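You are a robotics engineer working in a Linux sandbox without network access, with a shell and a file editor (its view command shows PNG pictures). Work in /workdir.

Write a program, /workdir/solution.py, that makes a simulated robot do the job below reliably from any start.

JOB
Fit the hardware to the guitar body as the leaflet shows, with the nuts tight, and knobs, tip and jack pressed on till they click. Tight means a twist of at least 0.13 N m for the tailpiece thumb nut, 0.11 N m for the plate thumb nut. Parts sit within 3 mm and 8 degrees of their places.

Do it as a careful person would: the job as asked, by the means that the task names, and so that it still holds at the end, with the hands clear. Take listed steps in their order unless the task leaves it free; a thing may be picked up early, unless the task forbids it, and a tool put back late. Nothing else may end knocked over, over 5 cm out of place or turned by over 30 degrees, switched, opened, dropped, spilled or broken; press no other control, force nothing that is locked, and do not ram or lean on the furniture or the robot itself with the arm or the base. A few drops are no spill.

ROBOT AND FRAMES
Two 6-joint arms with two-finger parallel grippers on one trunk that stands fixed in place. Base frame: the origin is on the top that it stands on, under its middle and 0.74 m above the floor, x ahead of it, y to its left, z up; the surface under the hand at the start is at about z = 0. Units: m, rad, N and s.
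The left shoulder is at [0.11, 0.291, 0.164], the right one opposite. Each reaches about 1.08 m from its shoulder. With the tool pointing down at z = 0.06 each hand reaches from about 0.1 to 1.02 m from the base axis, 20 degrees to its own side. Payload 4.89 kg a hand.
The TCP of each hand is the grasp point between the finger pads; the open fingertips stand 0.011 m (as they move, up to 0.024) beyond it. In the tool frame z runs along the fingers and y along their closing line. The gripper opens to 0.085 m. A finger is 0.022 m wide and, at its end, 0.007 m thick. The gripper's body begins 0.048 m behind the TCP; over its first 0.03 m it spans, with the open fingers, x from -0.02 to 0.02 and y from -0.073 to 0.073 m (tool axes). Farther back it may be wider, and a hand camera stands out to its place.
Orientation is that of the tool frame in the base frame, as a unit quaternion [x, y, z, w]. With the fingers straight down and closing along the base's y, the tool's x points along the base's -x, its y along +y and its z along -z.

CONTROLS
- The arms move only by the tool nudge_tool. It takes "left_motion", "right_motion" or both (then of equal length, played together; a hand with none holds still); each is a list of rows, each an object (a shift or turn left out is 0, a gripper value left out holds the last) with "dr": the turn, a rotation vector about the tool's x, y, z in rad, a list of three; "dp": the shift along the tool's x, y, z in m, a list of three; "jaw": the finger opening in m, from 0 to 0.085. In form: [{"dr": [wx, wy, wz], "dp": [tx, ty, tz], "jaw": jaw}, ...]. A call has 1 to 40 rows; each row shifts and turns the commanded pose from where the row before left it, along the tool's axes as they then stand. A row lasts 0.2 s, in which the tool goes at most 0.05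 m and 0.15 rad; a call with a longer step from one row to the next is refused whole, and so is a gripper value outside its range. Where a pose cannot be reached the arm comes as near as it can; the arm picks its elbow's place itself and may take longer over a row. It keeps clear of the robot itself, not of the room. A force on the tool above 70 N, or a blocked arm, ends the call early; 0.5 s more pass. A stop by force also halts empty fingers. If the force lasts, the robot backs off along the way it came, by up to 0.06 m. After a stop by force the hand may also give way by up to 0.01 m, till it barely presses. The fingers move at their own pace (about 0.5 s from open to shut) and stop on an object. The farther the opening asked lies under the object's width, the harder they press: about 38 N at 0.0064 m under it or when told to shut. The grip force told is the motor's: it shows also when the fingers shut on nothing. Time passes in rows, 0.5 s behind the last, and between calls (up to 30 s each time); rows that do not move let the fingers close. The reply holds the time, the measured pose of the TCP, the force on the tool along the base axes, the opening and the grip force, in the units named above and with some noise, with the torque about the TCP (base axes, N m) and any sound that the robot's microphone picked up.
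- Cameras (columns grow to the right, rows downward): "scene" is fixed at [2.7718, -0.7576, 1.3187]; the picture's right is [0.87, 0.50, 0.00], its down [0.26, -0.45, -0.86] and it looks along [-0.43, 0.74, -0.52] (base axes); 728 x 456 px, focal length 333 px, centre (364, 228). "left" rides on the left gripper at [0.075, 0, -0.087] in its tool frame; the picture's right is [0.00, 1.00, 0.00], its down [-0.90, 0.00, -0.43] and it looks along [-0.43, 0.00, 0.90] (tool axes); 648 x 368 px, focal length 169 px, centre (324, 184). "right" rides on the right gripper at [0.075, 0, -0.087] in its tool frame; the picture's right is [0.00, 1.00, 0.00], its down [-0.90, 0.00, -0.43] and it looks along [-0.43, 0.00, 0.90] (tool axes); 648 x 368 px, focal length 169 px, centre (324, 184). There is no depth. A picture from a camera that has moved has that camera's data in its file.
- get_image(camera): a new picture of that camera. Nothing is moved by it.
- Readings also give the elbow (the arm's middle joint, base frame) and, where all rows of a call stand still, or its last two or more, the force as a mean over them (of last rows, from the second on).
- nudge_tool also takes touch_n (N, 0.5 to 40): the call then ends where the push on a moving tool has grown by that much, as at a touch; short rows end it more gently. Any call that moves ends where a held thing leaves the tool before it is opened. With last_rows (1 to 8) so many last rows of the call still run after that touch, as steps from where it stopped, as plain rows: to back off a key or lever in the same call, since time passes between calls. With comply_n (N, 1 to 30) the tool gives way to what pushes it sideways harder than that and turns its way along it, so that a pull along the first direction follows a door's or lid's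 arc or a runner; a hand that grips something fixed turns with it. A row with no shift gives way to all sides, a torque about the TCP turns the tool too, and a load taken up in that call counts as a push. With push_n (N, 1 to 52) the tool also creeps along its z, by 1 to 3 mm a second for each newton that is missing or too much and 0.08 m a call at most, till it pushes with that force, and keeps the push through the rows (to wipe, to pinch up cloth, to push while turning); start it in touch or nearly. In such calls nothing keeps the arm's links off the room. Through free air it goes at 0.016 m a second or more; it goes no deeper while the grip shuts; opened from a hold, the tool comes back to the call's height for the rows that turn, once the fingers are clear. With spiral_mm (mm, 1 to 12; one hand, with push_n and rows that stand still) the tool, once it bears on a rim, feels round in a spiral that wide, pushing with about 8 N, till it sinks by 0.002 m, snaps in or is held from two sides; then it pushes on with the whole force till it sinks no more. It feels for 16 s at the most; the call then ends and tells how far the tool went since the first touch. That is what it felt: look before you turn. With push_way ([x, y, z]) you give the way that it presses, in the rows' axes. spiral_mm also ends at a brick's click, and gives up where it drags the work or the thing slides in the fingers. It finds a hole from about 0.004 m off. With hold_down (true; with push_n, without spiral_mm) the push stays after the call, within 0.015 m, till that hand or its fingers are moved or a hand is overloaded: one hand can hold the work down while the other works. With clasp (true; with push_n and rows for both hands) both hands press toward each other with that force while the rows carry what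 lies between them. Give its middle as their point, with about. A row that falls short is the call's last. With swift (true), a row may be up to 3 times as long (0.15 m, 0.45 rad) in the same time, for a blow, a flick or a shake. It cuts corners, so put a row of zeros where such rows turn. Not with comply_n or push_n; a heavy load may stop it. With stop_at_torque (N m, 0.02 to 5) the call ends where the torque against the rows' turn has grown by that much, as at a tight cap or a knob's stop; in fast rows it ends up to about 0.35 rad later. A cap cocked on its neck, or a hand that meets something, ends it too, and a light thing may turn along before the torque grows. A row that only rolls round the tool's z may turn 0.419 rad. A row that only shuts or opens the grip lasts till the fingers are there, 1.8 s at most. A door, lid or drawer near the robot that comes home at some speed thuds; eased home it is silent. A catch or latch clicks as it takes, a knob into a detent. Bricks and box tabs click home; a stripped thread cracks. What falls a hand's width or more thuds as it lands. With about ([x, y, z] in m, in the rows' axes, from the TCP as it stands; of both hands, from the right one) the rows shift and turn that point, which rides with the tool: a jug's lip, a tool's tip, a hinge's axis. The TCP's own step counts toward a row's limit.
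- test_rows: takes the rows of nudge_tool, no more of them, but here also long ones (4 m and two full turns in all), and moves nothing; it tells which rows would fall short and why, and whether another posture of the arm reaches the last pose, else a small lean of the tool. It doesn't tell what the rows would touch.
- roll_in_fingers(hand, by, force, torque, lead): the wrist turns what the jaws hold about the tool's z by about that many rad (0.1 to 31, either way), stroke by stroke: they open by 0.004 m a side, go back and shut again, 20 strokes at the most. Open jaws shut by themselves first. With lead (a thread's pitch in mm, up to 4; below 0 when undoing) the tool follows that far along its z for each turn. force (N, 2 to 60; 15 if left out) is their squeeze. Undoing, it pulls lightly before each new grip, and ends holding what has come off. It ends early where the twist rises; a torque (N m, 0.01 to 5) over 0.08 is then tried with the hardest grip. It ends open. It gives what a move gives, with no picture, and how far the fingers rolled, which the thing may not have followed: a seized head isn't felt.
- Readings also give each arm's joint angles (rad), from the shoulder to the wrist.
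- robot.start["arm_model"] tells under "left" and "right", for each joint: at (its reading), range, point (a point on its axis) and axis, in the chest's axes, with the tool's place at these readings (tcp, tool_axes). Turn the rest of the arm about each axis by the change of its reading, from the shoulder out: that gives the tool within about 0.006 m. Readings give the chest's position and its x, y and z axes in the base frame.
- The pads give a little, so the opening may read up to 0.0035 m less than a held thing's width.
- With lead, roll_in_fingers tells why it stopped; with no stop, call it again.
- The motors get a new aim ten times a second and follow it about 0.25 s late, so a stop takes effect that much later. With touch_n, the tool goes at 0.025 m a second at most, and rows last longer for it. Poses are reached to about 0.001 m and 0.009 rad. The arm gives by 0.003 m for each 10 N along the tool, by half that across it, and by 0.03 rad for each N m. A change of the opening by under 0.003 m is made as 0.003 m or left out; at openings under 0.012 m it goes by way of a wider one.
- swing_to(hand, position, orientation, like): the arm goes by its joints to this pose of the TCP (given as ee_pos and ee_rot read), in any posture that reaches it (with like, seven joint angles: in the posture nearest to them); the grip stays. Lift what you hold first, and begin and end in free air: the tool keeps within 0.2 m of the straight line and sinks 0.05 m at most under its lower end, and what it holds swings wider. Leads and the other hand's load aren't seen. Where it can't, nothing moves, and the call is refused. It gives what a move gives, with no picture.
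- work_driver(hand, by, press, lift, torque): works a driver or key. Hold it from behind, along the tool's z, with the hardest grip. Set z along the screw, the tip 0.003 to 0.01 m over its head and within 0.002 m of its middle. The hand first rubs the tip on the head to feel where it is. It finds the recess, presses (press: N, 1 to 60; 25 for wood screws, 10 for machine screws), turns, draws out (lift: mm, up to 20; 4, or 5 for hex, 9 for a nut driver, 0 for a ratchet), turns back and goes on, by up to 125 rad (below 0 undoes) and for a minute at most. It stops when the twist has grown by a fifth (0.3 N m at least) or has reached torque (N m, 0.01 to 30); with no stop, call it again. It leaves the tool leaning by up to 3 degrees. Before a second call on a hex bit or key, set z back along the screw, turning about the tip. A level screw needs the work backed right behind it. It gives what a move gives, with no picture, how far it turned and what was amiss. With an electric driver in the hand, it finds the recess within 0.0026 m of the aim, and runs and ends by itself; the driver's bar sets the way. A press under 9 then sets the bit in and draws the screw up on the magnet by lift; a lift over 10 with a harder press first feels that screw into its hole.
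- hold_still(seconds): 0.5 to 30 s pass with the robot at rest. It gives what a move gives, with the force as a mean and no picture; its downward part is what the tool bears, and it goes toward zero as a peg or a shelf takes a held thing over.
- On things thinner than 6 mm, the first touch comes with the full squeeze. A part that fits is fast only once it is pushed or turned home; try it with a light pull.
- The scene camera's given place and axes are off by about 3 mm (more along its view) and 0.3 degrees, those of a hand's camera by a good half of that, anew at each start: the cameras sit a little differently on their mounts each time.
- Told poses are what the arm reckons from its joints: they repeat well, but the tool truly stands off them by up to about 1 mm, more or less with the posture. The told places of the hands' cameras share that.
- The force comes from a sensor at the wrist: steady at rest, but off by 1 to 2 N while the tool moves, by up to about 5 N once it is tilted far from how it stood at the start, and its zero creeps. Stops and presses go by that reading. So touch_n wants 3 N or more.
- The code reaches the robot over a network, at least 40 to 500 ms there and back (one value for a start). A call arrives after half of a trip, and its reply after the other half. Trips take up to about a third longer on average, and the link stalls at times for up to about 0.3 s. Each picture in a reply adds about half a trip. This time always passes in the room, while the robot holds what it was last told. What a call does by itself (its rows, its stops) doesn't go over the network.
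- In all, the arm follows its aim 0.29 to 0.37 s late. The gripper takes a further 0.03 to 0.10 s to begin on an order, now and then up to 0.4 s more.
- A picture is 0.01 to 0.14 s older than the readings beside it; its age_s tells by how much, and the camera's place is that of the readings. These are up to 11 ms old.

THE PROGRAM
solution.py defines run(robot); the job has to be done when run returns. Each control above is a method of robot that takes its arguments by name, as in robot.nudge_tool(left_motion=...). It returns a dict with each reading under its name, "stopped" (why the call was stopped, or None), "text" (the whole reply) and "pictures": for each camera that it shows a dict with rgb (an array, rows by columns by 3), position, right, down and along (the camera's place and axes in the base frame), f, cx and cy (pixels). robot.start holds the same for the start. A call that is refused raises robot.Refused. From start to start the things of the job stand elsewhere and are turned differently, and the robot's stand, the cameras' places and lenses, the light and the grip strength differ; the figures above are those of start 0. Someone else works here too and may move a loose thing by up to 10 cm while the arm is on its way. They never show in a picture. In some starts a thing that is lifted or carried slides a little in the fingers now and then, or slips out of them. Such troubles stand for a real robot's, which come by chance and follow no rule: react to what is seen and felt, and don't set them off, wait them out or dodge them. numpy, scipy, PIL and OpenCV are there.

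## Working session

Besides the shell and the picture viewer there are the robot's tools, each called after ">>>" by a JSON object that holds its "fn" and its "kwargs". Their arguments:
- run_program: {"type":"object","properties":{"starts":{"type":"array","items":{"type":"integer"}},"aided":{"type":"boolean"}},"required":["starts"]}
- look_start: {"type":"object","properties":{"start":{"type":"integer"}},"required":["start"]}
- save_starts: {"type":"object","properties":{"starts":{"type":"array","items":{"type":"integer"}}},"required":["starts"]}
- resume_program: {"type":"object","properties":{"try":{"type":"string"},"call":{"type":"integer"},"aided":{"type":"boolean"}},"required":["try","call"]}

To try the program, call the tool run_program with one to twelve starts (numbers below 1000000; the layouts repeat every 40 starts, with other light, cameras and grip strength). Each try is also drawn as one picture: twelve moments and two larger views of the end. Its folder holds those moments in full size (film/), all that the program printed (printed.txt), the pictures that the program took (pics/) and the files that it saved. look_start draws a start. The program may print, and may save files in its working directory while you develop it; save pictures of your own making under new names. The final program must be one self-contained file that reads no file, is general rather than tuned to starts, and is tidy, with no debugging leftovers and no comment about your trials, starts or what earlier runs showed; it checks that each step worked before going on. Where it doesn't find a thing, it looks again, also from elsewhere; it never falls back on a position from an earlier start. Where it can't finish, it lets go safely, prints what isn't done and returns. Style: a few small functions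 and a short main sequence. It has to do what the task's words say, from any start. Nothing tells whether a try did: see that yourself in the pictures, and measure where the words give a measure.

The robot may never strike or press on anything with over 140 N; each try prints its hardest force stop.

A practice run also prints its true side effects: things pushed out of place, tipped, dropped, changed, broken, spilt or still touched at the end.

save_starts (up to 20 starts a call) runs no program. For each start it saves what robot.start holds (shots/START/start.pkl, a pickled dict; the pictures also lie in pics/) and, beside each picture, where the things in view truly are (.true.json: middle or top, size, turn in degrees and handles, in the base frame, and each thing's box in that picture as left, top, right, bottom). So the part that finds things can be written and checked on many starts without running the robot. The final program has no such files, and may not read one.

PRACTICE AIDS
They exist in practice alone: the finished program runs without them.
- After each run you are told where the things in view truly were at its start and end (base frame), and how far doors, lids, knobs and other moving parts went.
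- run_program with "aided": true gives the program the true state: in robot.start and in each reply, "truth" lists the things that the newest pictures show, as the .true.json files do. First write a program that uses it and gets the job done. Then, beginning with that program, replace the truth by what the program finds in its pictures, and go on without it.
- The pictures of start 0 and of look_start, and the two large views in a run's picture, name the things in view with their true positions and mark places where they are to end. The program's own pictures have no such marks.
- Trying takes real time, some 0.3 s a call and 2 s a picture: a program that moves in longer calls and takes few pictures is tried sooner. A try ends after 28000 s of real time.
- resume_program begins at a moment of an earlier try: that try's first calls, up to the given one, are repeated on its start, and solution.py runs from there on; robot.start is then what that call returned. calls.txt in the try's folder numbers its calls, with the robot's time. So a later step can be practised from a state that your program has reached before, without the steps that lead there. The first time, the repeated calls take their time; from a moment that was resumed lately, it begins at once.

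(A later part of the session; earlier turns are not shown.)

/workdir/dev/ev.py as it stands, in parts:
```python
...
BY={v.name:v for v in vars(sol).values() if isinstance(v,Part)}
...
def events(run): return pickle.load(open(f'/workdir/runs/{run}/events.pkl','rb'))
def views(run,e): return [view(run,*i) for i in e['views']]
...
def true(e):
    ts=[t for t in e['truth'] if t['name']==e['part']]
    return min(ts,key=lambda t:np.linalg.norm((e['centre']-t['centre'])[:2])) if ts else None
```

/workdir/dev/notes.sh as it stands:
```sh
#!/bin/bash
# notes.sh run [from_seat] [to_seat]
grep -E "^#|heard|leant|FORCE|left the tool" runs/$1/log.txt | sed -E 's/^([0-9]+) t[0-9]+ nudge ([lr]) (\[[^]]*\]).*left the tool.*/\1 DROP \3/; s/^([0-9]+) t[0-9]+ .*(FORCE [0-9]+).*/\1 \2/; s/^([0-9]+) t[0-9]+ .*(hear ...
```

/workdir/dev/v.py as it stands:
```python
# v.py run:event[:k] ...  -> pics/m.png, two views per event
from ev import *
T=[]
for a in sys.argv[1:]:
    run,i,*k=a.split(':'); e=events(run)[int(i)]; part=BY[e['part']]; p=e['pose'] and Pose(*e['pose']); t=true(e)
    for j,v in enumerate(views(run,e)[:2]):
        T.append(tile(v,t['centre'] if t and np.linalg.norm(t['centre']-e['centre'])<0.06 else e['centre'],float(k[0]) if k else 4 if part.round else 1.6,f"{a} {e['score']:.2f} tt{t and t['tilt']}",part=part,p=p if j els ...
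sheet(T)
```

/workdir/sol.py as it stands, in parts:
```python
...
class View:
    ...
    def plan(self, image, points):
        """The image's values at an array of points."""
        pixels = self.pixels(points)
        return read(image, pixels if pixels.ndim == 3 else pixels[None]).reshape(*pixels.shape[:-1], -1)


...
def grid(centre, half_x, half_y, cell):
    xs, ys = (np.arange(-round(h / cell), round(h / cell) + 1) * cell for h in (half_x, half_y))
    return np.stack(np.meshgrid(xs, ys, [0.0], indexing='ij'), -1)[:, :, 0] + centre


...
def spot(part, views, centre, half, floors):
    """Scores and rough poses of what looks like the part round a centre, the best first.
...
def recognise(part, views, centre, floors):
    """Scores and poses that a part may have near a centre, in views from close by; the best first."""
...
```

```bash
cd /workdir; bash dev/notes.sh 029_start25 7 7 | cut -c1-4500; echo; echo; bash dev/notes.sh 029_start5 7 7 | cut -c1-4500
```

```text
===== 7 guitar bridge t851|389 sight 7 -++--|394 see 16 0.31 /0.31 [-342 177 -28] tilt 130 [0.6 0.9 0.5] e[3 128 0] tt11|398 see 17 0.81 /0.56 [-472 182 -28] tilt 10 e[1 -2 1] tt11|400 touch -0.5|402 pick r 14.0 at [-32 -0 -5]|403 DROP [433.4 -92.3 120.5]|403 TROUBLE a part slipped from the fingers [433 -92 120]|411 see 18 0.30 /0.22 [-435 181 -36] tilt 161 [0.6 0.9 0.5] e[-32 49 -9] tt78|423 sight 8 -+---|427 see 19 0.40 /0.25 [-396 258 -36] tilt 180 [0.6 0.8 0.5] e[-110 86 -9] tt78|431 see 20 0.51 /0.36 [-487 147 -28] tilt 108 [0.6 0.8 2.5] e[3 -2 -1] tt78|435 see 21 0.24 /0.17 [-469 265 -36] tilt 180 [0.5 0.6 0.5] e[-115 13 -9] tt78|439 see 22 0.24 /0.16 [-469 264 -36] tilt 180 [0.5 0.6 0.5] e[-115 13 -9] tt78|443 see 23 0.20 /0.18 [-489 264 -26] tilt 152 [0.5 0.6 0.5] e[-114 -7 2] tt78|445 touch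 6.2|447 pick r 10.1 at [0 -5 -0]|449 touch 9.2|451 relaid|456 see 24 0.53 /0.39 [-77 88 7] tilt 90 [0.6 0.8 1.5] e[1 -1 -1] tt90|458 touch -0.8|461 TROUBLE the fingers did not close on a part |467 see 25 0.59 /0.39 [-76 88 7] tilt 90 [0.7 0.8 1.5] e[0 -1 -1] tt90|469 touch -0.4|471 pick l 14.0 at [-32 -5 -0]|473 touch -0.3|475 relaid|479 see 26 0.61 /0.39 [172 3 7] tilt 90 e[1 -1 -1] tt90|481 touch -1.1|484 TROUBLE the fingers did not close on a part |490 see 27 0.67 /0.40 [170 4 7] tilt 90 e[0 -1 -1] tt90|492 touch -0.2|494 pick l 14.0 at [-32 -5 0]|496 touch -0.2|498 relaid|502 see 28 0.52 /0.40 [-76 88 7] tilt 90 [0.6 0.8 1.3] e[-0 -1 -1] tt90|512 sight 9 +----|516 see 29 0.50 /0.36 [-76 88 7] tilt 90 [0.6 0.8 1.3] e[0 -1 -1] tt90|520 see 30 0.26 /0.25 [64 94 -7] tilt 152 [0.5 0.9 0.5] e[-10 139 -14] tt90|524 see 31 0.27 /0.19 [-171 -22 -9] tilt 166 [0.4 0.8 0.5] e[112 -93 -17] tt90|528 see 32 0.20 /0.13 [7 -3 9] tilt 175 [0.5 0.6 0.5] e[88 84 2] tt90|532 see 33 0.25 /0.21 [-79 -2 10] tilt 169 [0.5 0.8 0.5] e[90 -2 2] tt90|534 touch -1.4|536 pick l 14.0 at [-32 -5 0]|538 touch -1.6|540 relaid|544 see 34 0.63 /0.40 [171 3 7] tilt 90 e[1 -1 -1] tt90|546 touch -0.2|548 pick l 14.0 at [-32 -5 0]|550 touch 0.1|552 relaid|556 see 35 0.54 /0.35 [-77 89 7] tilt 90 [0.6 0.8 1.3] e[0 -1 -1] tt90|558 touch 1.2|560 pick l 14.0 at [-32 -5 0]|562 touch 0.7|564 relaid|568 see 36 0.63 /0.41 [172 4 7] tilt 90 e[1 -1 -1] tt90|570 touch -0.6|572 pick l 14.0 at [-32 -5 0]|574 touch -0.7|576 relaid|580 see 37 0.53 /0.38 [-77 89 7] tilt 90 [0.6 0.8 1.3] e[-0 -1 -1] tt90|582 touch -0.3|584 pick l 14.0 at [-32 -5 0]|586 touch -0.2|588 relaid|592 see 38 0.63 /0.41 [171 4 7] tilt 90 e[1 -1 -1] tt90|594 touch -1.0|596 pick l 14.0 at [-32 -5 0]|597 DROP [484.6 240.2 95.3]|597 TROUBLE a part slipped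 from the fingers [485 240 95]|603 see 39 0.24 /0.21 [-89 86 9] tilt 152 [0.7 0.6 0.5] e[2 -17 1] tt90|613 sight 10 +----|617 see 40 0.51 /0.37 [-72 88 7] tilt 90 [0.6 0.8 1.4] e[0 -0 -1] tt90|621 see 41 0.26 /0.26 [-97 0 8] tilt 176 [0.5 0.8 0.5] e[88 -23 1] tt90|625 see 42 0.25 /0.21 [-77 -0 9] tilt 178 [0.5 0.8 0.5] e[88 -3 2] tt90|629 see 43 0.28 /0.17 [-171 -22 -9] tilt 180 [0.4 0.8 0.5] e[112 -96 -16] tt90|633 see 44 0.28 /0.19 [-170 -21 -12] tilt 174 [0.4 0.8 0.5] e[112 -95 -19] tt90|635 touch -0.2|637 pick l 14.0 at [-32 -5 0]|639 touch -0.8|641 relaid|645 see 45 0.60 /0.42 [172 2 7] tilt 90 e[1 -1 -1] tt90|647 touch -0.6|649 DROP [532.3 519.8 85.3]|650 TROUBLE a part did not come up with the fingers |656 see 46 0.59 /0.41 [170 3 7] tilt 90 [0.7 0.8 1.2] e[2 -1 -1] tt90|658 touch 1.7|660 pick l 14.0 at [32 -5 0]|662 touch 1.6|664 relaid|668 see 47 0.52 /0.40 [-77 87 7] tilt 90 [0.6 0.8 1.3] e[0 -1 -1] tt90|670 touch -0.1|672 pick l 14.0 at [-32 -5 0]|674 touch -0.0|676 relaid|680 see 48 0.57 /0.40 [171 3 7] tilt 90 [0.6 0.9 1.3] e[1 -1 -1] tt90|682 touch 1.5|684 pick l 14.0 at [32 -5 0]|686 touch 2.2|688 relaid|692 see 49 0.52 /0.39 [-77 88 7] tilt 90 [0.6 0.8 1.3] e[1 -0 -1] tt90|702 sight 11 -+---|706 see 50 0.31 /0.30 [79 92 -9] tilt 180 [0.4 0.9 0.5] e[-8 156 -16] tt90|710 see 51 0.55 /0.42 [-77 89 7] tilt 90 [0.6 0.8 1.3] e[0 -0 -1] tt90|712 touch 1.5|714 pick l 14.0 at [-32 -5 0]|716 touch 1.4|718 relaid|722 see 52 0.56 /0.27 [171 3 7] tilt 90 [0.6 0.9 1.3] e[1 -1 -1] tt90|724 touch -0.8|726 pick l 14.0 at [32 -5 0]|728 touch -0.8|730 relaid|734 see 53 0.53 /0.39 [-77 87 7] tilt 90 [0.6 0.8 1.3] e[0 -1 -1] tt90|736 touch -0.5|738 pick l 14.0 at [-32 -5 0]|740 touch -0.7|742 relaid|746 see 54 0.63 /0.39 [171 4 7] tilt 90 e[2 -0 -1] tt90|748 touch -0.3|750 pick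 l 14.0 at [32 -5 0]|752 touch -0.3|754 relaid|758 see 55 0.54 /0.39 [-77 89 7] ti
===== 7 guitar bridge t3128|1226 sight 22 -+---|1231 see 71 0.36 /0.27 [-335 177 -36] tilt 180 [0.5 0.9 0.5] e[-81 -263 -44] tt90|1235 see 72 0.29 /0.28 [-436 184 -32] tilt 178 [0.6 0.8 0.5] e[-85 -364 -39] tt90|1239 see 73 0.22 /0.12 [-485 265 -32] tilt 171 [0.5 0.6 0.5] e[-165 -415 -40] tt90|1250 leaflet [184 20] -> [182 121]|1255 see 74 0.33 /0.24 [-327 -212 -36] tilt 180 [0.4 0.9 0.5] e[307 -243 -44] tt90|1259 see 75 0.19 /0.16 [-394 -249 -36] tilt 180 [0.3 0.9 0.5] e[346 -308 -44] tt90|1271 sight 23 -----|1275 see 76 0.22 /0.20 [-384 253 -27] tilt 180 [0.4 0.7 0.5] e[-155 -314 -35] tt90|1279 see 77 0.32 /0.20 [-375 256 -36] tilt 180 [0.6 0.6 0.5] e[-159 -306 -44] tt90|1283 see 78 0.29 /0.18 [-367 178 -36] tilt 128 [0.7 0.9 0.5] e[-81 -295 -43] tt90|1287 see 79 0.27 /0.16 [-385 257 -36] tilt 180 [0.6 0.6 0.5] e[-160 -315 -44] tt90|1298 leaflet [182 121] -> [182 17]|1312 sight 24 +----|1316 see 80 0.54 /0.41 [-76 88 7] tilt 90 [0.6 0.8 1.3] e[-0 -1 -1] tt90|1318 touch 0.6|1321 TROUBLE the fingers did not close on a part |1327 see 81 0.53 /0.37 [-76 87 7] tilt 90 [0.6 0.8 1.3] e[1 -1 -1] tt90|1329 touch -0.0|1331 pick l 14.0 at [-32 -5 0]|1333 touch -0.1|1335 relaid|1339 see 82 0.65 /0.40 [171 3 7] tilt 90 e[1 -0 -1] tt90|1341 touch -0.2|1344 TROUBLE the fingers did not close on a part |1350 see 83 0.63 /0.40 [171 3 7] tilt 90 e[1 -1 -1] tt90|1352 touch -0.9|1354 pick l 14.0 at [-32 -5 0]|1356 touch -0.5|1358 relaid|1362 see 84 0.53 /0.36 [-76 88 7] tilt 90 [0.6 0.8 1.3] e[0 -1 -1] tt90|1364 touch 0.2|1366 pick l 14.0 at [-32 -5 -0]|1368 touch 0.3|1370 relaid|1374 see 85 0.58 /0.40 [172 4 7] tilt 90 [0.6 0.9 1.2] e[2 -1 -1] tt90|1376 touch -0.4|1378 pick l 14.0 at [-32 -5 0]|1380 touch -0.3|1382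 relaid|1386 see 86 0.51 /0.40 [-77 88 7] tilt 90 [0.6 0.8 1.3] e[0 -1 -1] tt90|1396 sight 25 +----|1400 see 87 0.52 /0.40 [-77 88 7] tilt 90 [0.6 0.8 1.3] e[1 -1 -1] tt90|1402 touch -0.0|1404 pick l 14.0 at [-32 -5 0]|1406 touch -0.0|1408 relaid|1412 see 88 0.60 /0.44 [172 3 7] tilt 90 e[1 -0 -1] tt90|1414 touch -0.4|1416 pick l 14.0 at [-32 -5 -0]|1418 touch -0.4|1420 relaid|1424 see 89 0.51 /0.38 [-77 88 7] tilt 90 [0.6 0.8 1.3] e[0 -1 -1] tt90|1434 sight 26 +----|1438 see 90 0.53 /0.41 [-77 87 7] tilt 90 [0.6 0.8 1.3] e[0 -1 -1] tt90|1440 touch -0.1|1442 pick l 14.0 at [-32 -5 0]|1444 touch -0.4|1446 relaid|1450 see 91 0.63 /0.40 [172 3 7] tilt 90 e[1 -1 -1] tt90|1452 touch -0.8|1454 pick l 14.0 at [-32 -5 0]|1456 touch -1.1|1458 relaid|1462 see 92 0.54 /0.40 [-77 89 7] tilt 90 [0.6 0.8 1.3] e[-0 -1 -1] tt90|1464 touch -1.2|1466 pick l 14.0 at [-32 -5 0]|1468 touch -0.7|1470 relaid|1474 see 93 0.62 /0.41 [172 3 7] tilt 90 e[1 -1 -1] tt90|1476 touch -0.7|1478 pick l 14.0 at [-32 -5 0]|1480 touch -0.5|1482 relaid|1486 see 94 0.54 /0.38 [-77 88 7] tilt 90 [0.6 0.8 1.3] e[0 -0 -1] tt90|1488 touch -0.7|1490 pick l 14.0 at [-32 -5 0]|1492 touch -0.7|1494 relaid|1498 see 95 0.61 /0.41 [171 4 7] tilt 90 e[0 -0 -1] tt90|1500 touch 0.2|1502 pick l 14.0 at [-32 -5 0]|1504 touch -0.0|1506 relaid|1510 see 96 0.56 /0.37 [-77 88 7] tilt 90 [0.6 0.8 1.3] e[-0 -0 -1] tt90|1512 touch -0.5|1514 pick l 14.0 at [-32 -5 -0]|1516 touch -0.7|1518 relaid|1522 see 97 0.63 /0.41 [171 3 7] tilt 90 e[1 -1 -1] tt90|1524 touch -0.5|1526 pick l 14.0 at [-32 -5 0]|1528 touch -0.8|1530 relaid|1534 see 98 0.55 /0.41 [-77 88 7] tilt 90 [0.6 0.8 1.3] e[-0 -1 -1] tt90|1536 touch 0.2|1538 pick l 14.0 at [-32 -5 0]|1540 touch 0.4|1542 relaid|1546 see 99 0.65 /0.41 [172 2 7] tilt 90 e[1 -0 -1] tt90|1548 touch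 -0.1|1550 pick l 14.0 at [-32 -5 0]|1552 touch -0.0|1554 relaid|1558 see 100 0.54 /0.38 [-76 89 7] tilt 90 [0.6 0.8 1.3] e[-0 -1 -1] tt90|1560 touch 1.5|1562 pick l 14.0 at [-32 -5 0]|1564 touch 1.5|1566 relaid|1570 see 101 0.63 /0.40 [171 4 7] tilt 90 e[1 -1 -1] tt90|1572 touch -0.9|1574 pick l 14.0 at [-32 -5 0]|1576 touch -0.8|1578 relaid|1582 see 102 0.52 /0.38 [-76 88 7] tilt 90 [0.6 0.8 1.3] e[0 -0 -1] tt90|1584 touch 0.5|1586 pick l 14.0 at [-32 -5 0]|1588 touch 0.5|1590 relaid|1594 see 103 0.66 /0.41 [176 4 7] tilt 90 e[1 -1 -1] tt90|1596 touch -0.0|1598 pick l 14.0 at [-32 -5 0]|1600 touch -0.0|1602 relaid|1606 see 104 0.54 /0.39 [-76 87 7] tilt 90 [0.6 0.8 1.3] e[0 -0 -1] tt90|1608 touch -0.8|1610 pick l 14.0 at [-32 -5 0]|1612 touch -0.5|1614 relaid|1618 see 105 0.60 /0.41 [171 4 7] tilt 90 [0.7 0.9 1.2] e[2 -1 -1] tt90|1620 touch -0.1|1622 pick l 14.0 at [-32 -5 0]|1624 touch -0.0|1626 relaid|1630 see 106 0.53 /0.41 [-77 89 7] tilt 90 [0.6 0.8 


===== 7 guitar bridge t650|313 sight 7 +----|318 see 12 0.61 /0.51 [-484 -173 -37] tilt 90 e[2 -2 -0] tt90|320 touch 0.6|322 pick r 14.0 at [0 -5 0]|324 touch 1.0|326 relaid|331 see 13 0.49 /0.34 [-74 87 7] tilt 90 [0.6 0.7 1.6] e[-0 -1 -1] tt90|341 sight 8 -+---|345 see 14 0.46 /0.28 [87 92 -9] tilt 180 [0.6 0.9 0.5] e[-6 160 -16] tt90|349 see 15 0.51 /0.35 [-73 87 7] tilt 90 [0.6 0.7 1.6] e[-0 -0 -1] tt90|353 see 16 0.23 /0.20 [-98 2 9] tilt 178 [0.5 0.8 0.5] e[86 -24 1] tt90|357 see 17 0.25 /0.24 [-100 -4 19] tilt 180 [0.5 0.6 0.5] e[91 -27 12] tt90|361 see 18 0.29 /0.16 [-170 -21 -11] tilt 165 [0.5 0.8 0.5] e[109 -96 -19] tt90|363 touch -0.3|366 TROUBLE the fingers did not close on a part |372 see 19 0.49 /0.34 [-73 88 7] tilt 90 [0.6 0.7 1.5] e[-1 -0 -1] tt90|382 sight 9 +----|386 see 20 0.52 /0.35 [-74 87 7] tilt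 90 [0.6 0.7 1.7] e[-0 -1 -1] tt90|390 see 21 0.44 /0.26 [79 91 -9] tilt 180 [0.6 0.9 0.5] e[-6 152 -16] tt90|394 see 22 0.32 /0.22 [-170 -22 -9] tilt 180 [0.5 0.8 0.5] e[109 -96 -16] tt90|398 see 23 0.27 /0.27 [-103 -5 19] tilt 180 [0.4 0.7 0.5] e[92 -29 12] tt90|402 see 24 0.24 /0.22 [-80 2 13] tilt 154 [0.5 0.8 0.5] e[85 -6 5] tt90|404 touch 0.2|406 pick l 14.0 at [-32 -5 0]|408 touch -0.1|410 relaid|414 see 25 0.57 /0.38 [173 3 7] tilt 90 [0.6 0.8 1.5] e[1 -1 -1] tt90|416 touch -0.1|419 TROUBLE the fingers did not close on a part |425 see 26 0.58 /0.39 [171 4 7] tilt 90 [0.6 0.8 1.4] e[1 -0 -1] tt90|427 touch 0.3|429 pick l 14.0 at [-32 -5 0]|431 touch 0.4|433 relaid|437 see 27 0.49 /0.33 [-78 88 7] tilt 90 [0.6 0.7 1.7] e[0 0 -1] tt90|447 sight 10 +----|451 see 28 0.46 /0.30 [-78 88 7] tilt 90 [0.6 0.7 1.5] e[0 -0 -1] tt90|455 see 29 0.47 /0.27 [79 92 -9] tilt 180 [0.6 0.9 0.5] e[-5 157 -16] tt90|459 see 30 0.24 /0.20 [-79 2 9] tilt 170 [0.5 0.8 0.5] e[87 -0 2] tt90|463 see 31 0.26 /0.18 [-100 -3 19] tilt 180 [0.4 0.7 0.5] e[92 -21 12] tt90|467 see 32 0.31 /0.19 [-170 -21 -9] tilt 180 [0.5 0.8 0.5] e[111 -91 -16] tt90|469 touch 0.5|472 TROUBLE the fingers did not close on a part |478 see 33 0.51 /0.33 [-78 86 7] tilt 90 [0.6 0.8 1.5] e[0 -0 -1] tt90|488 sight 11 -+---|492 see 34 0.46 /0.25 [79 92 -9] tilt 180 [0.6 0.9 0.5] e[-7 157 -16] tt90|496 see 35 0.50 /0.34 [-78 86 7] tilt 90 [0.6 0.7 1.6] e[0 0 -1] tt90|500 see 36 0.29 /0.19 [-78 -1 9] tilt 168 [0.5 0.8 0.5] e[87 1 2] tt90|504 see 37 0.47 /0.31 [78 92 -9] tilt 180 [0.6 0.9 0.5] e[-7 156 -16] tt90|508 see 38 0.23 /0.20 [-80 4 12] tilt 154 [0.5 0.8 0.5] e[82 -1 4] tt90|510 touch 0.1|512 pick l 14.0 at [-32 -5 0]|514 touch -0.2|516 relaid|520 see 39 0.59 /0.39 [172 3 7] tilt 90 [0.7 0.8 1.5] e[1 0 -1] tt90|522 touch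 0.3|524 pick l 14.0 at [-32 -5 0]|526 touch 0.6|528 relaid|532 see 40 0.48 /0.31 [-79 91 7] tilt 90 [0.6 0.7 1.7] e[0 -1 -1] tt90|542 sight 12 +----|546 see 41 0.48 /0.33 [-79 91 7] tilt 90 [0.6 0.7 1.5] e[0 -1 -1] tt90|550 see 42 0.43 /0.28 [80 91 -9] tilt 180 [0.6 0.9 0.5] e[-2 158 -16] tt90|554 see 43 0.30 /0.17 [-171 -22 -12] tilt 167 [0.5 0.8 0.5] e[113 -92 -19] tt90|558 see 44 0.31 /0.24 [-75 2 8] tilt 155 [0.6 0.8 0.5] e[89 4 0] tt90|562 see 45 0.15 /0.17 [-15 -3 21] tilt 178 [0.5 0.5 0.5] e[94 63 14] tt90|564 touch -0.6|566 pick l 14.0 at [-32 -5 -0]|568 touch -0.4|570 relaid|574 see 46 0.58 /0.39 [172 2 7] tilt 90 [0.6 0.8 1.5] e[1 -0 -1] tt90|576 touch -0.2|578 pick l 14.0 at [-32 -5 0]|580 touch 0.2|582 relaid|586 see 47 0.48 /0.33 [-77 87 7] tilt 90 [0.6 0.7 1.5] e[-0 0 -1] tt90|596 sight 13 +----|600 see 48 0.47 /0.32 [-78 87 7] tilt 90 [0.6 0.7 1.5] e[0 -1 -1] tt90|604 see 49 0.45 /0.27 [87 92 -9] tilt 180 [0.6 0.9 0.5] e[-6 164 -16] tt90|608 see 50 0.24 /0.20 [-78 3 12] tilt 166 [0.4 0.8 0.5] e[85 -0 5] tt90|612 see 51 0.32 /0.17 [-170 -21 -9] tilt 180 [0.5 0.8 0.5] e[109 -92 -16] tt90|616 see 52 0.15 /0.17 [7 -0 9] tilt 176 [0.5 0.5 0.5] e[87 85 1] tt90|618 touch -0.0|620 pick l 14.0 at [-32 -5 0]|622 touch -0.2|624 relaid|628 see 53 0.55 /0.38 [172 3 7] tilt 90 [0.6 0.8 1.5] e[1 -0 -1] tt90|630 touch -0.0|632 pick l 14.0 at [-32 -5 0]|634 touch 0.2|636 relaid|640 see 54 0.49 /0.32 [-77 88 7] tilt 90 [0.6 0.7 1.7] e[0 -1 -1] tt90|650 sight 14 +----|654 see 55 0.50 /0.34 [-77 88 7] tilt 90 [0.6 0.8 1.6] e[0 -0 -1] tt90|658 see 56 0.40 /0.30 [65 92 -9] tilt 180 [0.6 0.9 0.5] e[-5 141 -16] tt90|662 see 57 0.28 /0.22 [-76 1 8] tilt 166 [0.6 0.8 0.5] e[87 1 1] tt90|666 see 58 0.29 /0.22 [-170 -21 -11] tilt 176 [0.5 0.8 0.5] e[110 -93 -19] tt90|670 see 59 0.35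 /0.17 [-170 -21 -9] tilt 180 [0.5 0.8 0.5] e[110 -93 -16] tt90|
===== 7 guitar bridge t3340|1459 sight 32 -----|1469 leaflet [178 17] -> [186 124]|1474 see 116 0.21 /0.20 [-326 -213 -36] tilt 0 [0.5 0.8 0] e[230 -492 -44] tt90|1478 see 117 0.19 /0.11 [-488 220 -27] tilt 168 [0.3 0.8 0.5] e[-198 -666 -35] tt90|1482 see 118 0.12 /0.10 [-498 240 -27] tilt 180 [0.2 0.8 0.5] e[-218 -677 -35] tt90|1486 see 119 0.00|1490 see 120 0.34 /0.15 [-470 -201 -27] tilt 180 [0.5 0.9 0.5] e[222 -635 -35] tt90|1502 sight 33 -----|1506 see 121 0.31 /0.23 [-372 247 -27] tilt 180 [0.5 0.7 0.5] e[-229 -551 -35] tt90|1510 see 122 0.29 /0.20 [-372 247 -27] tilt 180 [0.5 0.7 0.5] e[-229 -551 -35] tt90|1514 see 123 0.34 /0.21 [-372 248 -27] tilt 180 [0.6 0.7 0.5] e[-230 -551 -35] tt90|1518 see 124 0.37 /0.31 [-309 169 -36] tilt 180 [0.5 0.9 0.5] e[-152 -486 -44] tt90|1522 see 125 0.30 /0.19 [-372 248 -36] tilt 180 [0.5 0.7 0.5] e[-230 -551 -44] tt90|1524 touch 6.4|1526 TROUBLE the fingers did not close on a part |1537 leaflet [186 124] -> [176 20]|1544 see 126 0.40 /0.39 [-311 170 -36] tilt 180 [0.5 0.9 0.5] e[-154 -487 -44] tt90|1556 sight 34 -----|1560 see 127 0.23 /0.14 [-473 250 -36] tilt 180 [0.4 0.7 0.5] e[-228 -652 -44] tt90|1564 see 128 0.20 /0.13 [-156 300 -36] tilt 180 [0.3 0.8 0.5] e[-288 -337 -44] tt90|1568 see 129 0.32 /0.25 [-214 246 -32] tilt 146 [0.7 0.8 0.5] e[-232 -393 -39] tt90|1572 see 130 0.37 /0.33 [-310 171 -36] tilt 180 [0.5 0.9 0.5] e[-154 -487 -44] tt90|1576 see 131 0.31 /0.20 [-449 249 -27] tilt 180 [0.5 0.7 0.5] e[-228 -629 -35] tt90|1578 touch 6.6|1580 TROUBLE the fingers did not close on a part |1588 see 132 0.43 /0.35 [-310 172 -36] tilt 180 [0.6 0.9 0.5] e[-155 -487 -44] tt90|1600 sight 35 -----|1604 see 133 0.26 /0.16 [-152 292 -36] tilt 180 [0.5 0.7 0.5] e[-280 -332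 -44] tt90|1608 see 134 0.31 /0.21 [-473 250 -27] tilt 180 [0.6 0.7 0.5] e[-229 -651 -35] tt90|1612 see 135 0.36 /0.20 [-268 295 -27] tilt 180 [0.5 0.8 0.5] e[-279 -448 -35] tt90|1616 see 136 0.29 /0.25 [-379 246 -36] tilt 180 [0.4 0.8 0.5] e[-227 -558 -44] tt90|1620 see 137 0.27 /0.21 [-472 249 -33] tilt 175 [0.5 0.7 0.5] e[-228 -651 -40] tt90|1622 touch 6.5|1624 TROUBLE the fingers did not close on a part |1632 see 138 0.50 /0.35 [-311 176 -36] tilt 180 [0.7 0.9 0.5] e[-160 -488 -44] tt90|1644 sight 36 -----|1648 see 139 0.24 /0.15 [-471 248 -27] tilt 180 [0.4 0.7 0.5] e[-227 -651 -35] tt90|1652 see 140 0.23 /0.16 [-157 290 -36] tilt 180 [0.4 0.7 0.5] e[-278 -338 -44] tt90|1656 see 141 0.22 /0.13 [-232 286 -36] tilt 180 [0.3 0.8 0.5] e[-272 -413 -44] tt90|1660 see 142 0.28 /0.25 [-365 245 -36] tilt 180 [0.4 0.8 0.5] e[-227 -544 -44] tt90|1664 see 143 0.29 /0.20 [-449 248 -27] tilt 180 [0.5 0.7 0.5] e[-228 -629 -35] tt90|1666 touch 6.6|1668 TROUBLE the fingers did not close on a part |1676 see 144 0.41 /0.37 [-310 177 -36] tilt 180 [0.5 0.9 0.5] e[-161 -488 -44] tt90|1688 sight 37 -----|1692 see 145 0.24 /0.19 [-471 246 -31] tilt 127 [0.5 0.8 0.5] e[-224 -651 -38] tt90|1696 see 146 0.33 /0.20 [-448 249 -27] tilt 180 [0.5 0.7 0.5] e[-228 -628 -35] tt90|1700 see 147 0.30 /0.17 [-155 277 -36] tilt 180 [0.5 0.8 0.5] e[-265 -336 -44] tt90|1704 see 148 0.31 /0.20 [-367 245 -22] tilt 148 [0.5 0.8 0.5] e[-227 -546 -30] tt90|1706 touch 6.5|1708 TROUBLE the fingers did not close on a part |1716 see 149 0.17 /0.34 [-310 180 -36] tilt 0 [0.7 0.9 0.1] e[-163 -487 -44] tt90|1728 sight 38 -----|1732 see 150 0.33 /0.17 [-457 250 -27] tilt 180 [0.6 0.7 0.5] e[-229 -636 -35] tt90|1736 see 151 0.22 /0.15 [-145 279 -28] tilt 170 [0.4 0.8 0.5] e[-267 -325 -36] tt90|1740 see 152 0.33 /0.19 [-472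 249 -27] tilt 180 [0.6 0.7 0.5] e[-228 -651 -35] tt90|1744 see 153 0.37 /0.22 [-263 293 -36] tilt 180 [0.6 0.8 0.5] e[-278 -443 -44] tt90|1744 TROUBLE a place is out of reach of the right arm |1752 see 154 0.26 /0.22 [-294 289 -29] tilt 146 [0.5 0.8 0.5] e[-272 -475 -37] tt90|1764 sight 39 -----|1768 see 155 0.22 /0.31 [-310 180 -36] tilt 180 [0.6 0.9 0.5] e[-163 -488 -44] tt90|1772 see 156 0.38 /0.30 [-386 183 -35] tilt 141 [0.7 0.9 0.5] e[-164 -564 -42] tt90|1776 see 157 0.23 /0.35 [-310 180 -36] tilt 180 [0.6 0.9 0.5] e[-163 -487 -44] tt90|1787 leaflet [176 20] -> [187 272]|1792 see 158 0.22 /0.14 [-226 332 -27] tilt 180 [0.3 0.9 0.5] e[-318 -408 -35] tt90|1794 touch 17.0|1795 TROUBLE the fingers did not close on a part |1806 leaflet [187 272] -> [178 14]|1813 see 159 0.30 /0.16 [-405 182 -29] tilt 40 [0.7 0.9 0.1] e[-163 -583 -37] tt90|1825 sight 40 -----|1829 see 160 0.35 /0.21 [-474 250 -27] tilt 180 [0.6 0.7 0.5] e[-227 -654 -35] tt90
```

```bash
cd /workdir; sed -n '/^456 /,/^484 /p' runs/029_start25/log.txt | cut -c1-200 | head -50; cd dev; python3 v.py 029_start1:16:5 029_start1:26:5 029_start1:29:5 029_start25:24:2.5 029_start25:26:2.5 029_start5:13:2.5
```

```text
456 picture left
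# 456 see 24 0.53 /0.39 [-77.  88.   7.] tilt 90 [0.6 0.8 1.5] e[ 1. -1. -1.] tt90
457 t986 nudge l [483.2 272.2 105.5] -89.0 f [-0.3 -1.1  0.3] w24.1 g0   
458 t991 nudge l [483.1 271.6  77. ] -89.0 f [-0.8 -1.6  0.2] w24.1 g0 {'touch_n': 5}  
# 458 touch -0.8
459 t993 nudge l [484.  272.2  77.5] -89.0 f [-0.4 -1.2 -0.4] w10.4 g26   
460 t994 nudge l [484.  272.3  76.6] -89.0 f [-0.5 -1.2  0. ] w17.9 g0   
461 t995 nudge l [483.3 271.5 117.5] -89.0 f [-0.2 -1.5 -0.2] w17.9 g0   
# 461 TROUBLE the fingers did not close on a part 
462 t999 nudge l [623.9 392.2 133.5] 1.6 f [-1.3 -1.2 -0.2] w85.1 g0   
463 picture left
464 t1000 nudge l [522.7 321.3 125.1] 1.1 f [-0.3 -1.5 -0.2] w85.1 g0   
465 picture left
466 t1002 nudge l [574.8 222.3 125.3] 1.0 f [-0.4 -1.3  0.2] w85.1 g0   
467 picture left
# 467 see 25 0.59 /0.39 [-76.  88.   7.] tilt 90 [0.7 0.8 1.5] e[ 0. -1. -1.] tt90
468 t1007 nudge l [484.1 303.9  98.1] -89.0 f [ 0.1 -1.4  0.1] w24.1 g0   
469 t1011 nudge l [484.2 303.8  69.4] -89.0 f [-1.  -1.2  0.1] w24.1 g0 {'touch_n': 5}  
# 469 touch -0.4
470 t1012 nudge l [484.2 303.8  69.4] -89.0 f [-1.  -1.4  0.2] w14.0 g35   
471 t1014 nudge l [484.3 304.   85.4] -89.0 f [-1.  -1.7 -0.8] w14.0 g34 {'touch_n': 12}  
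# 471 pick l 14.0 at [-32.  -5.  -0.]
472 t1018 nudge l [528.4 520.9  95.1] 1.4 f [-0.7 -1.9 -0.4] w14.0 g34   
473 t1023 nudge l [528.9 521.2  69.5] 1.3 f [-1.  -1.   0.3] w14.0 g34 {'touch_n': 5} TOUCH r20 
# 473 touch -0.3
474 t1024 nudge l [528.9 521.1  69.5] 1.3 f [-1.2 -0.8  0.3] w22.1 g0   
475 t1025 nudge l [528.9 521.  110.1] 1.3 f [-0.8 -1.1 -0.9] w22.1 g0   
# 475 relaid
476 t1028 nudge l [611.3 482.7 124.2] -88.3 f [-0.5 -1.4  0.4] w85.1 g0   
477 picture left
478 t1030 nudge l [512.2 431.2 124.3] -88.2 f [-0.6 -0.9  0.2] w85.1 g0   
479 picture left
# 479 see 26 0.61 /0.39 [172.   3.   7.] tilt 90  e[ 1. -1. -1.] tt90
480 t1035 nudge l [563.1 521.8 105.6] 1.7 [-0.5  0.1] f [-1.  -1.6 -0.1] w24.4 g0   
481 t1039 nudge l [562.8 521.4  76.7] 1.6 [-0.5  0.1] f [-0.5 -1.9  0.3] w24.4 g0 {'touch_n': 5}  
# 481 touch -1.1
482 t1041 nudge l [563.2 521.4  77.6] 1.6 [-0.5  0.1] f [-1.  -1.6  2.5] w10.4 g26   
483 t1042 nudge l [562.8 521.4  76.6] 1.6 [-0.5  0.1] f [-0.3 -1.6 -0.3] w17.9 g0   
484 t1043 nudge l [561.9 521.  117.1] 1.6 f [ 0.  -1.4  0.2] w17.9 g0   
```

View /workdir/pics/m.png

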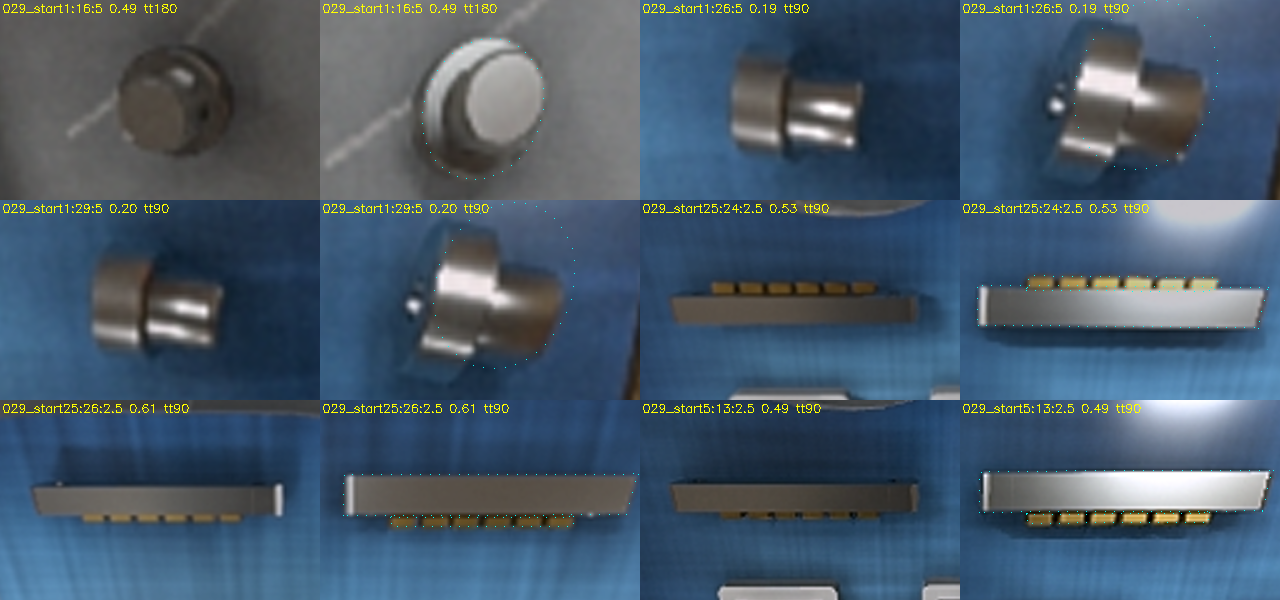

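```bash
cd /workdir/dev; cat > t11.py <<'E'
from ev import *
import sys
for a in sys.argv[1:]:
    run,i=a.split(':'); e=events(run)[int(i)]; part=BY[e['part']]; V=views(run,e); t=true(e)
    print(a,e['floors'],e['centre'],t['centre'],t['tilt'])
    f=spot(part,V,e['centre'],[0.02 if part.round else 0.03]*2,e['floors'])
    for s,p in f[:8]: print('  spot',round(s,2),((p.p-t['centre'])*1e3).round(),p.R[:,2].round(2))
    for s,p in recognise(part,V,e['centre'],e['floors'])[:6]: print('  rec',round(s,2),((p.p-t['centre'])*1e3).round(),p.R[:,2].round(2),np.round(p.why,2))
    for v in V:
        c=v.plan(v.colours,np.array(t['centre'])+grid([0,0,0.004],0.004,0.004,0.002).reshape(-1,3)); print('  col',np.nanmedian(c,axis=0).round(2),v.rgb.mean(axis=(0,1)).round())
E
OMP_NUM_THREADS=1 python3 t11.py 029_start1:26 029_start1:29 029_start1:16; cat e5.py
```

```text
029_start1:26 [0.0435] [0.5948 0.3754 0.0538] [0.591, 0.375, 0.054] 90
  spot 0.25 [ 1.  0. -1.] [-0.25 -0.93  0.26]
  spot 0.17 [0. 2. 0.] [ 0. -0. -1.]
  spot 0.15 [ 0. -1. -1.] [0. 0. 1.]
  rec 0.19 [-0.  1. -1.] [0. 0. 1.] [0.36 0.64 0.48]
  rec 0.18 [-0.  1. -1.] [0. 0. 1.] [0.38 0.64 0.37]
  rec 0.17 [-0.  3.  0.] [ 0. -0. -1.] [0.35 0.57 0.5 ]
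  rec 0.16 [1. 0. 0.] [-0.19 -0.97  0.13] [0.56 0.48 0.19]
  rec 0.13 [ 1. -0. -1.] [-0.18 -0.95  0.26] [0.46 0.49 0.07]
  rec 0.07 [ 1. -0. -1.] [0.24 0.94 0.26] [0.38 0.37 0.  ]
  col [-0.48  0.04  0.06] [ 99. 102. 104.]
  col [-0.27  0.04  0.03] [101. 107. 112.]
029_start1:29 [0.0435] [0.5923 0.3754 0.0529] [0.591, 0.375, 0.054] 90
  spot 0.25 [ 1.  0. -1.] [-0.04 -0.97  0.26]
  spot 0.22 [0. 2. 0.] [ 0. -0. -1.]
  spot 0.19 [ 0.  0. -1.] [0. 0. 1.]
  rec 0.2 [-0.  0. -1.] [0. 0. 1.] [0.35 0.65 0.56]
  rec 0.19 [-0.  0. -1.] [0. 0. 1.] [0.35 0.65 0.54]
  rec 0.18 [0. 2. 0.] [ 0. -0. -1.] [0.32 0.66 0.5 ]
  rec 0.13 [ 2. -0. -0.] [-0.07 -0.99  0.15] [0.58 0.49 0.  ]
  rec 0.11 [ 3.  0. -1.] [-0.03 -0.97  0.26] [0.45 0.49 0.  ]
  rec 0.06 [ 2. -1.  0.] [0.06 0.99 0.12] [0.38 0.36 0.  ]
  col [-0.49  0.05  0.06] [92. 94. 96.]
  col [-0.32  0.04  0.04] [ 99. 105. 110.]
029_start1:16 [0.    0.009] [0.6475 0.6599 0.0105] [0.647, 0.658, 0.011] 180
  spot 0.52 [ 1.  2. -0.] [ 0. -0. -1.]
  spot 0.39 [-2.  6. -1.] [0. 0. 1.]
  spot 0.38 [-1.  6.  9.] [ 0. -0. -1.]
  spot 0.35 [ 3. -3. -1.] [0. 0. 1.]
  spot 0.29 [ 1.  4. -2.] [-0.37  0.89  0.26]
  spot 0.27 [ 4. -6.  8.] [0. 0. 1.]
  spot 0.26 [-3.  9.  8.] [0. 0. 1.]
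  spot 0.25 [ 3. -1.  7.] [ 0.84 -0.48  0.26]
  rec 0.49 [ 1.  1. -0.] [ 0. -0. -1.] [0.65 0.91 0.5 ]
  rec 0.41 [ 0.  4. -2.] [-0.39  0.89  0.26] [0.42 0.95 1.16]
  rec 0.4 [-0.  5.  1.] [ 0.41 -0.88  0.25] [0.44 0.91 1.52]
  rec 0.35 [-1.  5.  9.] [ 0. -0. -1.] [0.45 0.93 0.5 ]
  rec 0.33 [ 1.  4. -2.] [-0.38  0.89  0.26] [0.37 0.95 1.25]
  rec 0.33 [ 0.  3. -2.] [ 0.34 -0.91  0.26] [0.34 0.92 1.27]
  col [-0.52  0.07  0.1 ] [101.  89.  79.]
  col [0.17 0.01 0.02] [92. 85. 82.]
# close-fit evaluation over 027 data and the events of later runs
from ev import *
import time
def cases(names):
    from data import prep,NEW
    for f in NEW:
        d=prep(f); vs=[v for v in d['views'] if v.tag.startswith('close')]
        for a,b in zip(vs[::2],vs[1::2]):
            part=BY[a.tag[6:]]
            if part not in names: continue
            mid=(a.camera.p+b.camera.p)/2
            ts=[t for v in (a,b) for t in v.truth if t['name']==part.name] or d['truth'][part.name]
            t=min(ts,key=lambda t:np.linalg.norm((mid-t['centre'])[:2]))
            if np.linalg.norm((mid-t['centre'])[:2])<0.03: yield f[4:],part,[a,b]+[v for v in d['views'] if v.tag=='more '+part.name][:2],np.array(t['centre'])+[0.003,-0.002,0],(0,0.009),ts
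    for run in sorted(os.path.basename(os.path.dirname(r)) for r in glob.glob('/workdir/runs/*/events.pkl')):
        if RUNS and not any(run.startswith(r) for r in RUNS): continue
        for i,e in enumerate(events(run)):
            t=true(e)
            if BY[e['part']] in names and t and np.abs((e['centre']-t['centre'])[:2]).max()<0.025:
                yield f'{run}:{i}',BY[e['part']],views(run,e),e['centre'],e['floors'],[t for t in e['truth'] if t['name']==e['part']]
RUNS=os.environ.get('RUNS','').split()
if __name__=='__main__':
    exec(os.environ.get('X',''),vars(sol))
    names=[getattr(sol,a) for a in sys.argv[1:]]; res={}; T=[]
    for tag,part,vs,c,floors,ts in cases(names):
        t0=time.process_time(); r=sol.recognise(part,vs,c,floors)
        if not r: print(tag,'NONE'); continue
        sc,p=r[0]; t=min(ts,key=lambda t:np.linalg.norm(p.p-t['centre'])); e=(p.p-t['centre'])*1e3
        tilt=np.degrees(np.arccos(np.clip(p.R[2,2],-1,1))); tt=t['tilt']; tt=min(tt,180-tt) if part.reversible else tt
        other=max([s for s,q in r if q.R[:,2]@p.R[:,2]<0.7],default=0)
        res.setdefault(part.name,[]).append([e[2],tilt-tt,*p.why,sc,time.process_time()-t0])
        if np.abs(e).max()>4 or abs(tilt-tt)>6 or sc<0.45:
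            print(tag,part.name,e.round(1),'tilt',round(tilt),tt,np.round(p.why,2),'score %.2f/%.2f'%(sc,other))
            T+=[tile(v,p.p,3 if part.round else 1.2 if part is not PLATE else 0.7,tag[-10:],(213,140),part,p) for v in vs[:2]]
    for k,r in res.items():
        r=np.array(r); print(f'{k:20s}',len(r),'z,tilt,share,like,mark,score,cpu med',np.median(r,0).round(2),'sd',r.std(0)[:2].round(2),'min',r[:,2:6].min(0).round(2))
    if T: sheet(T[:36],6)
```

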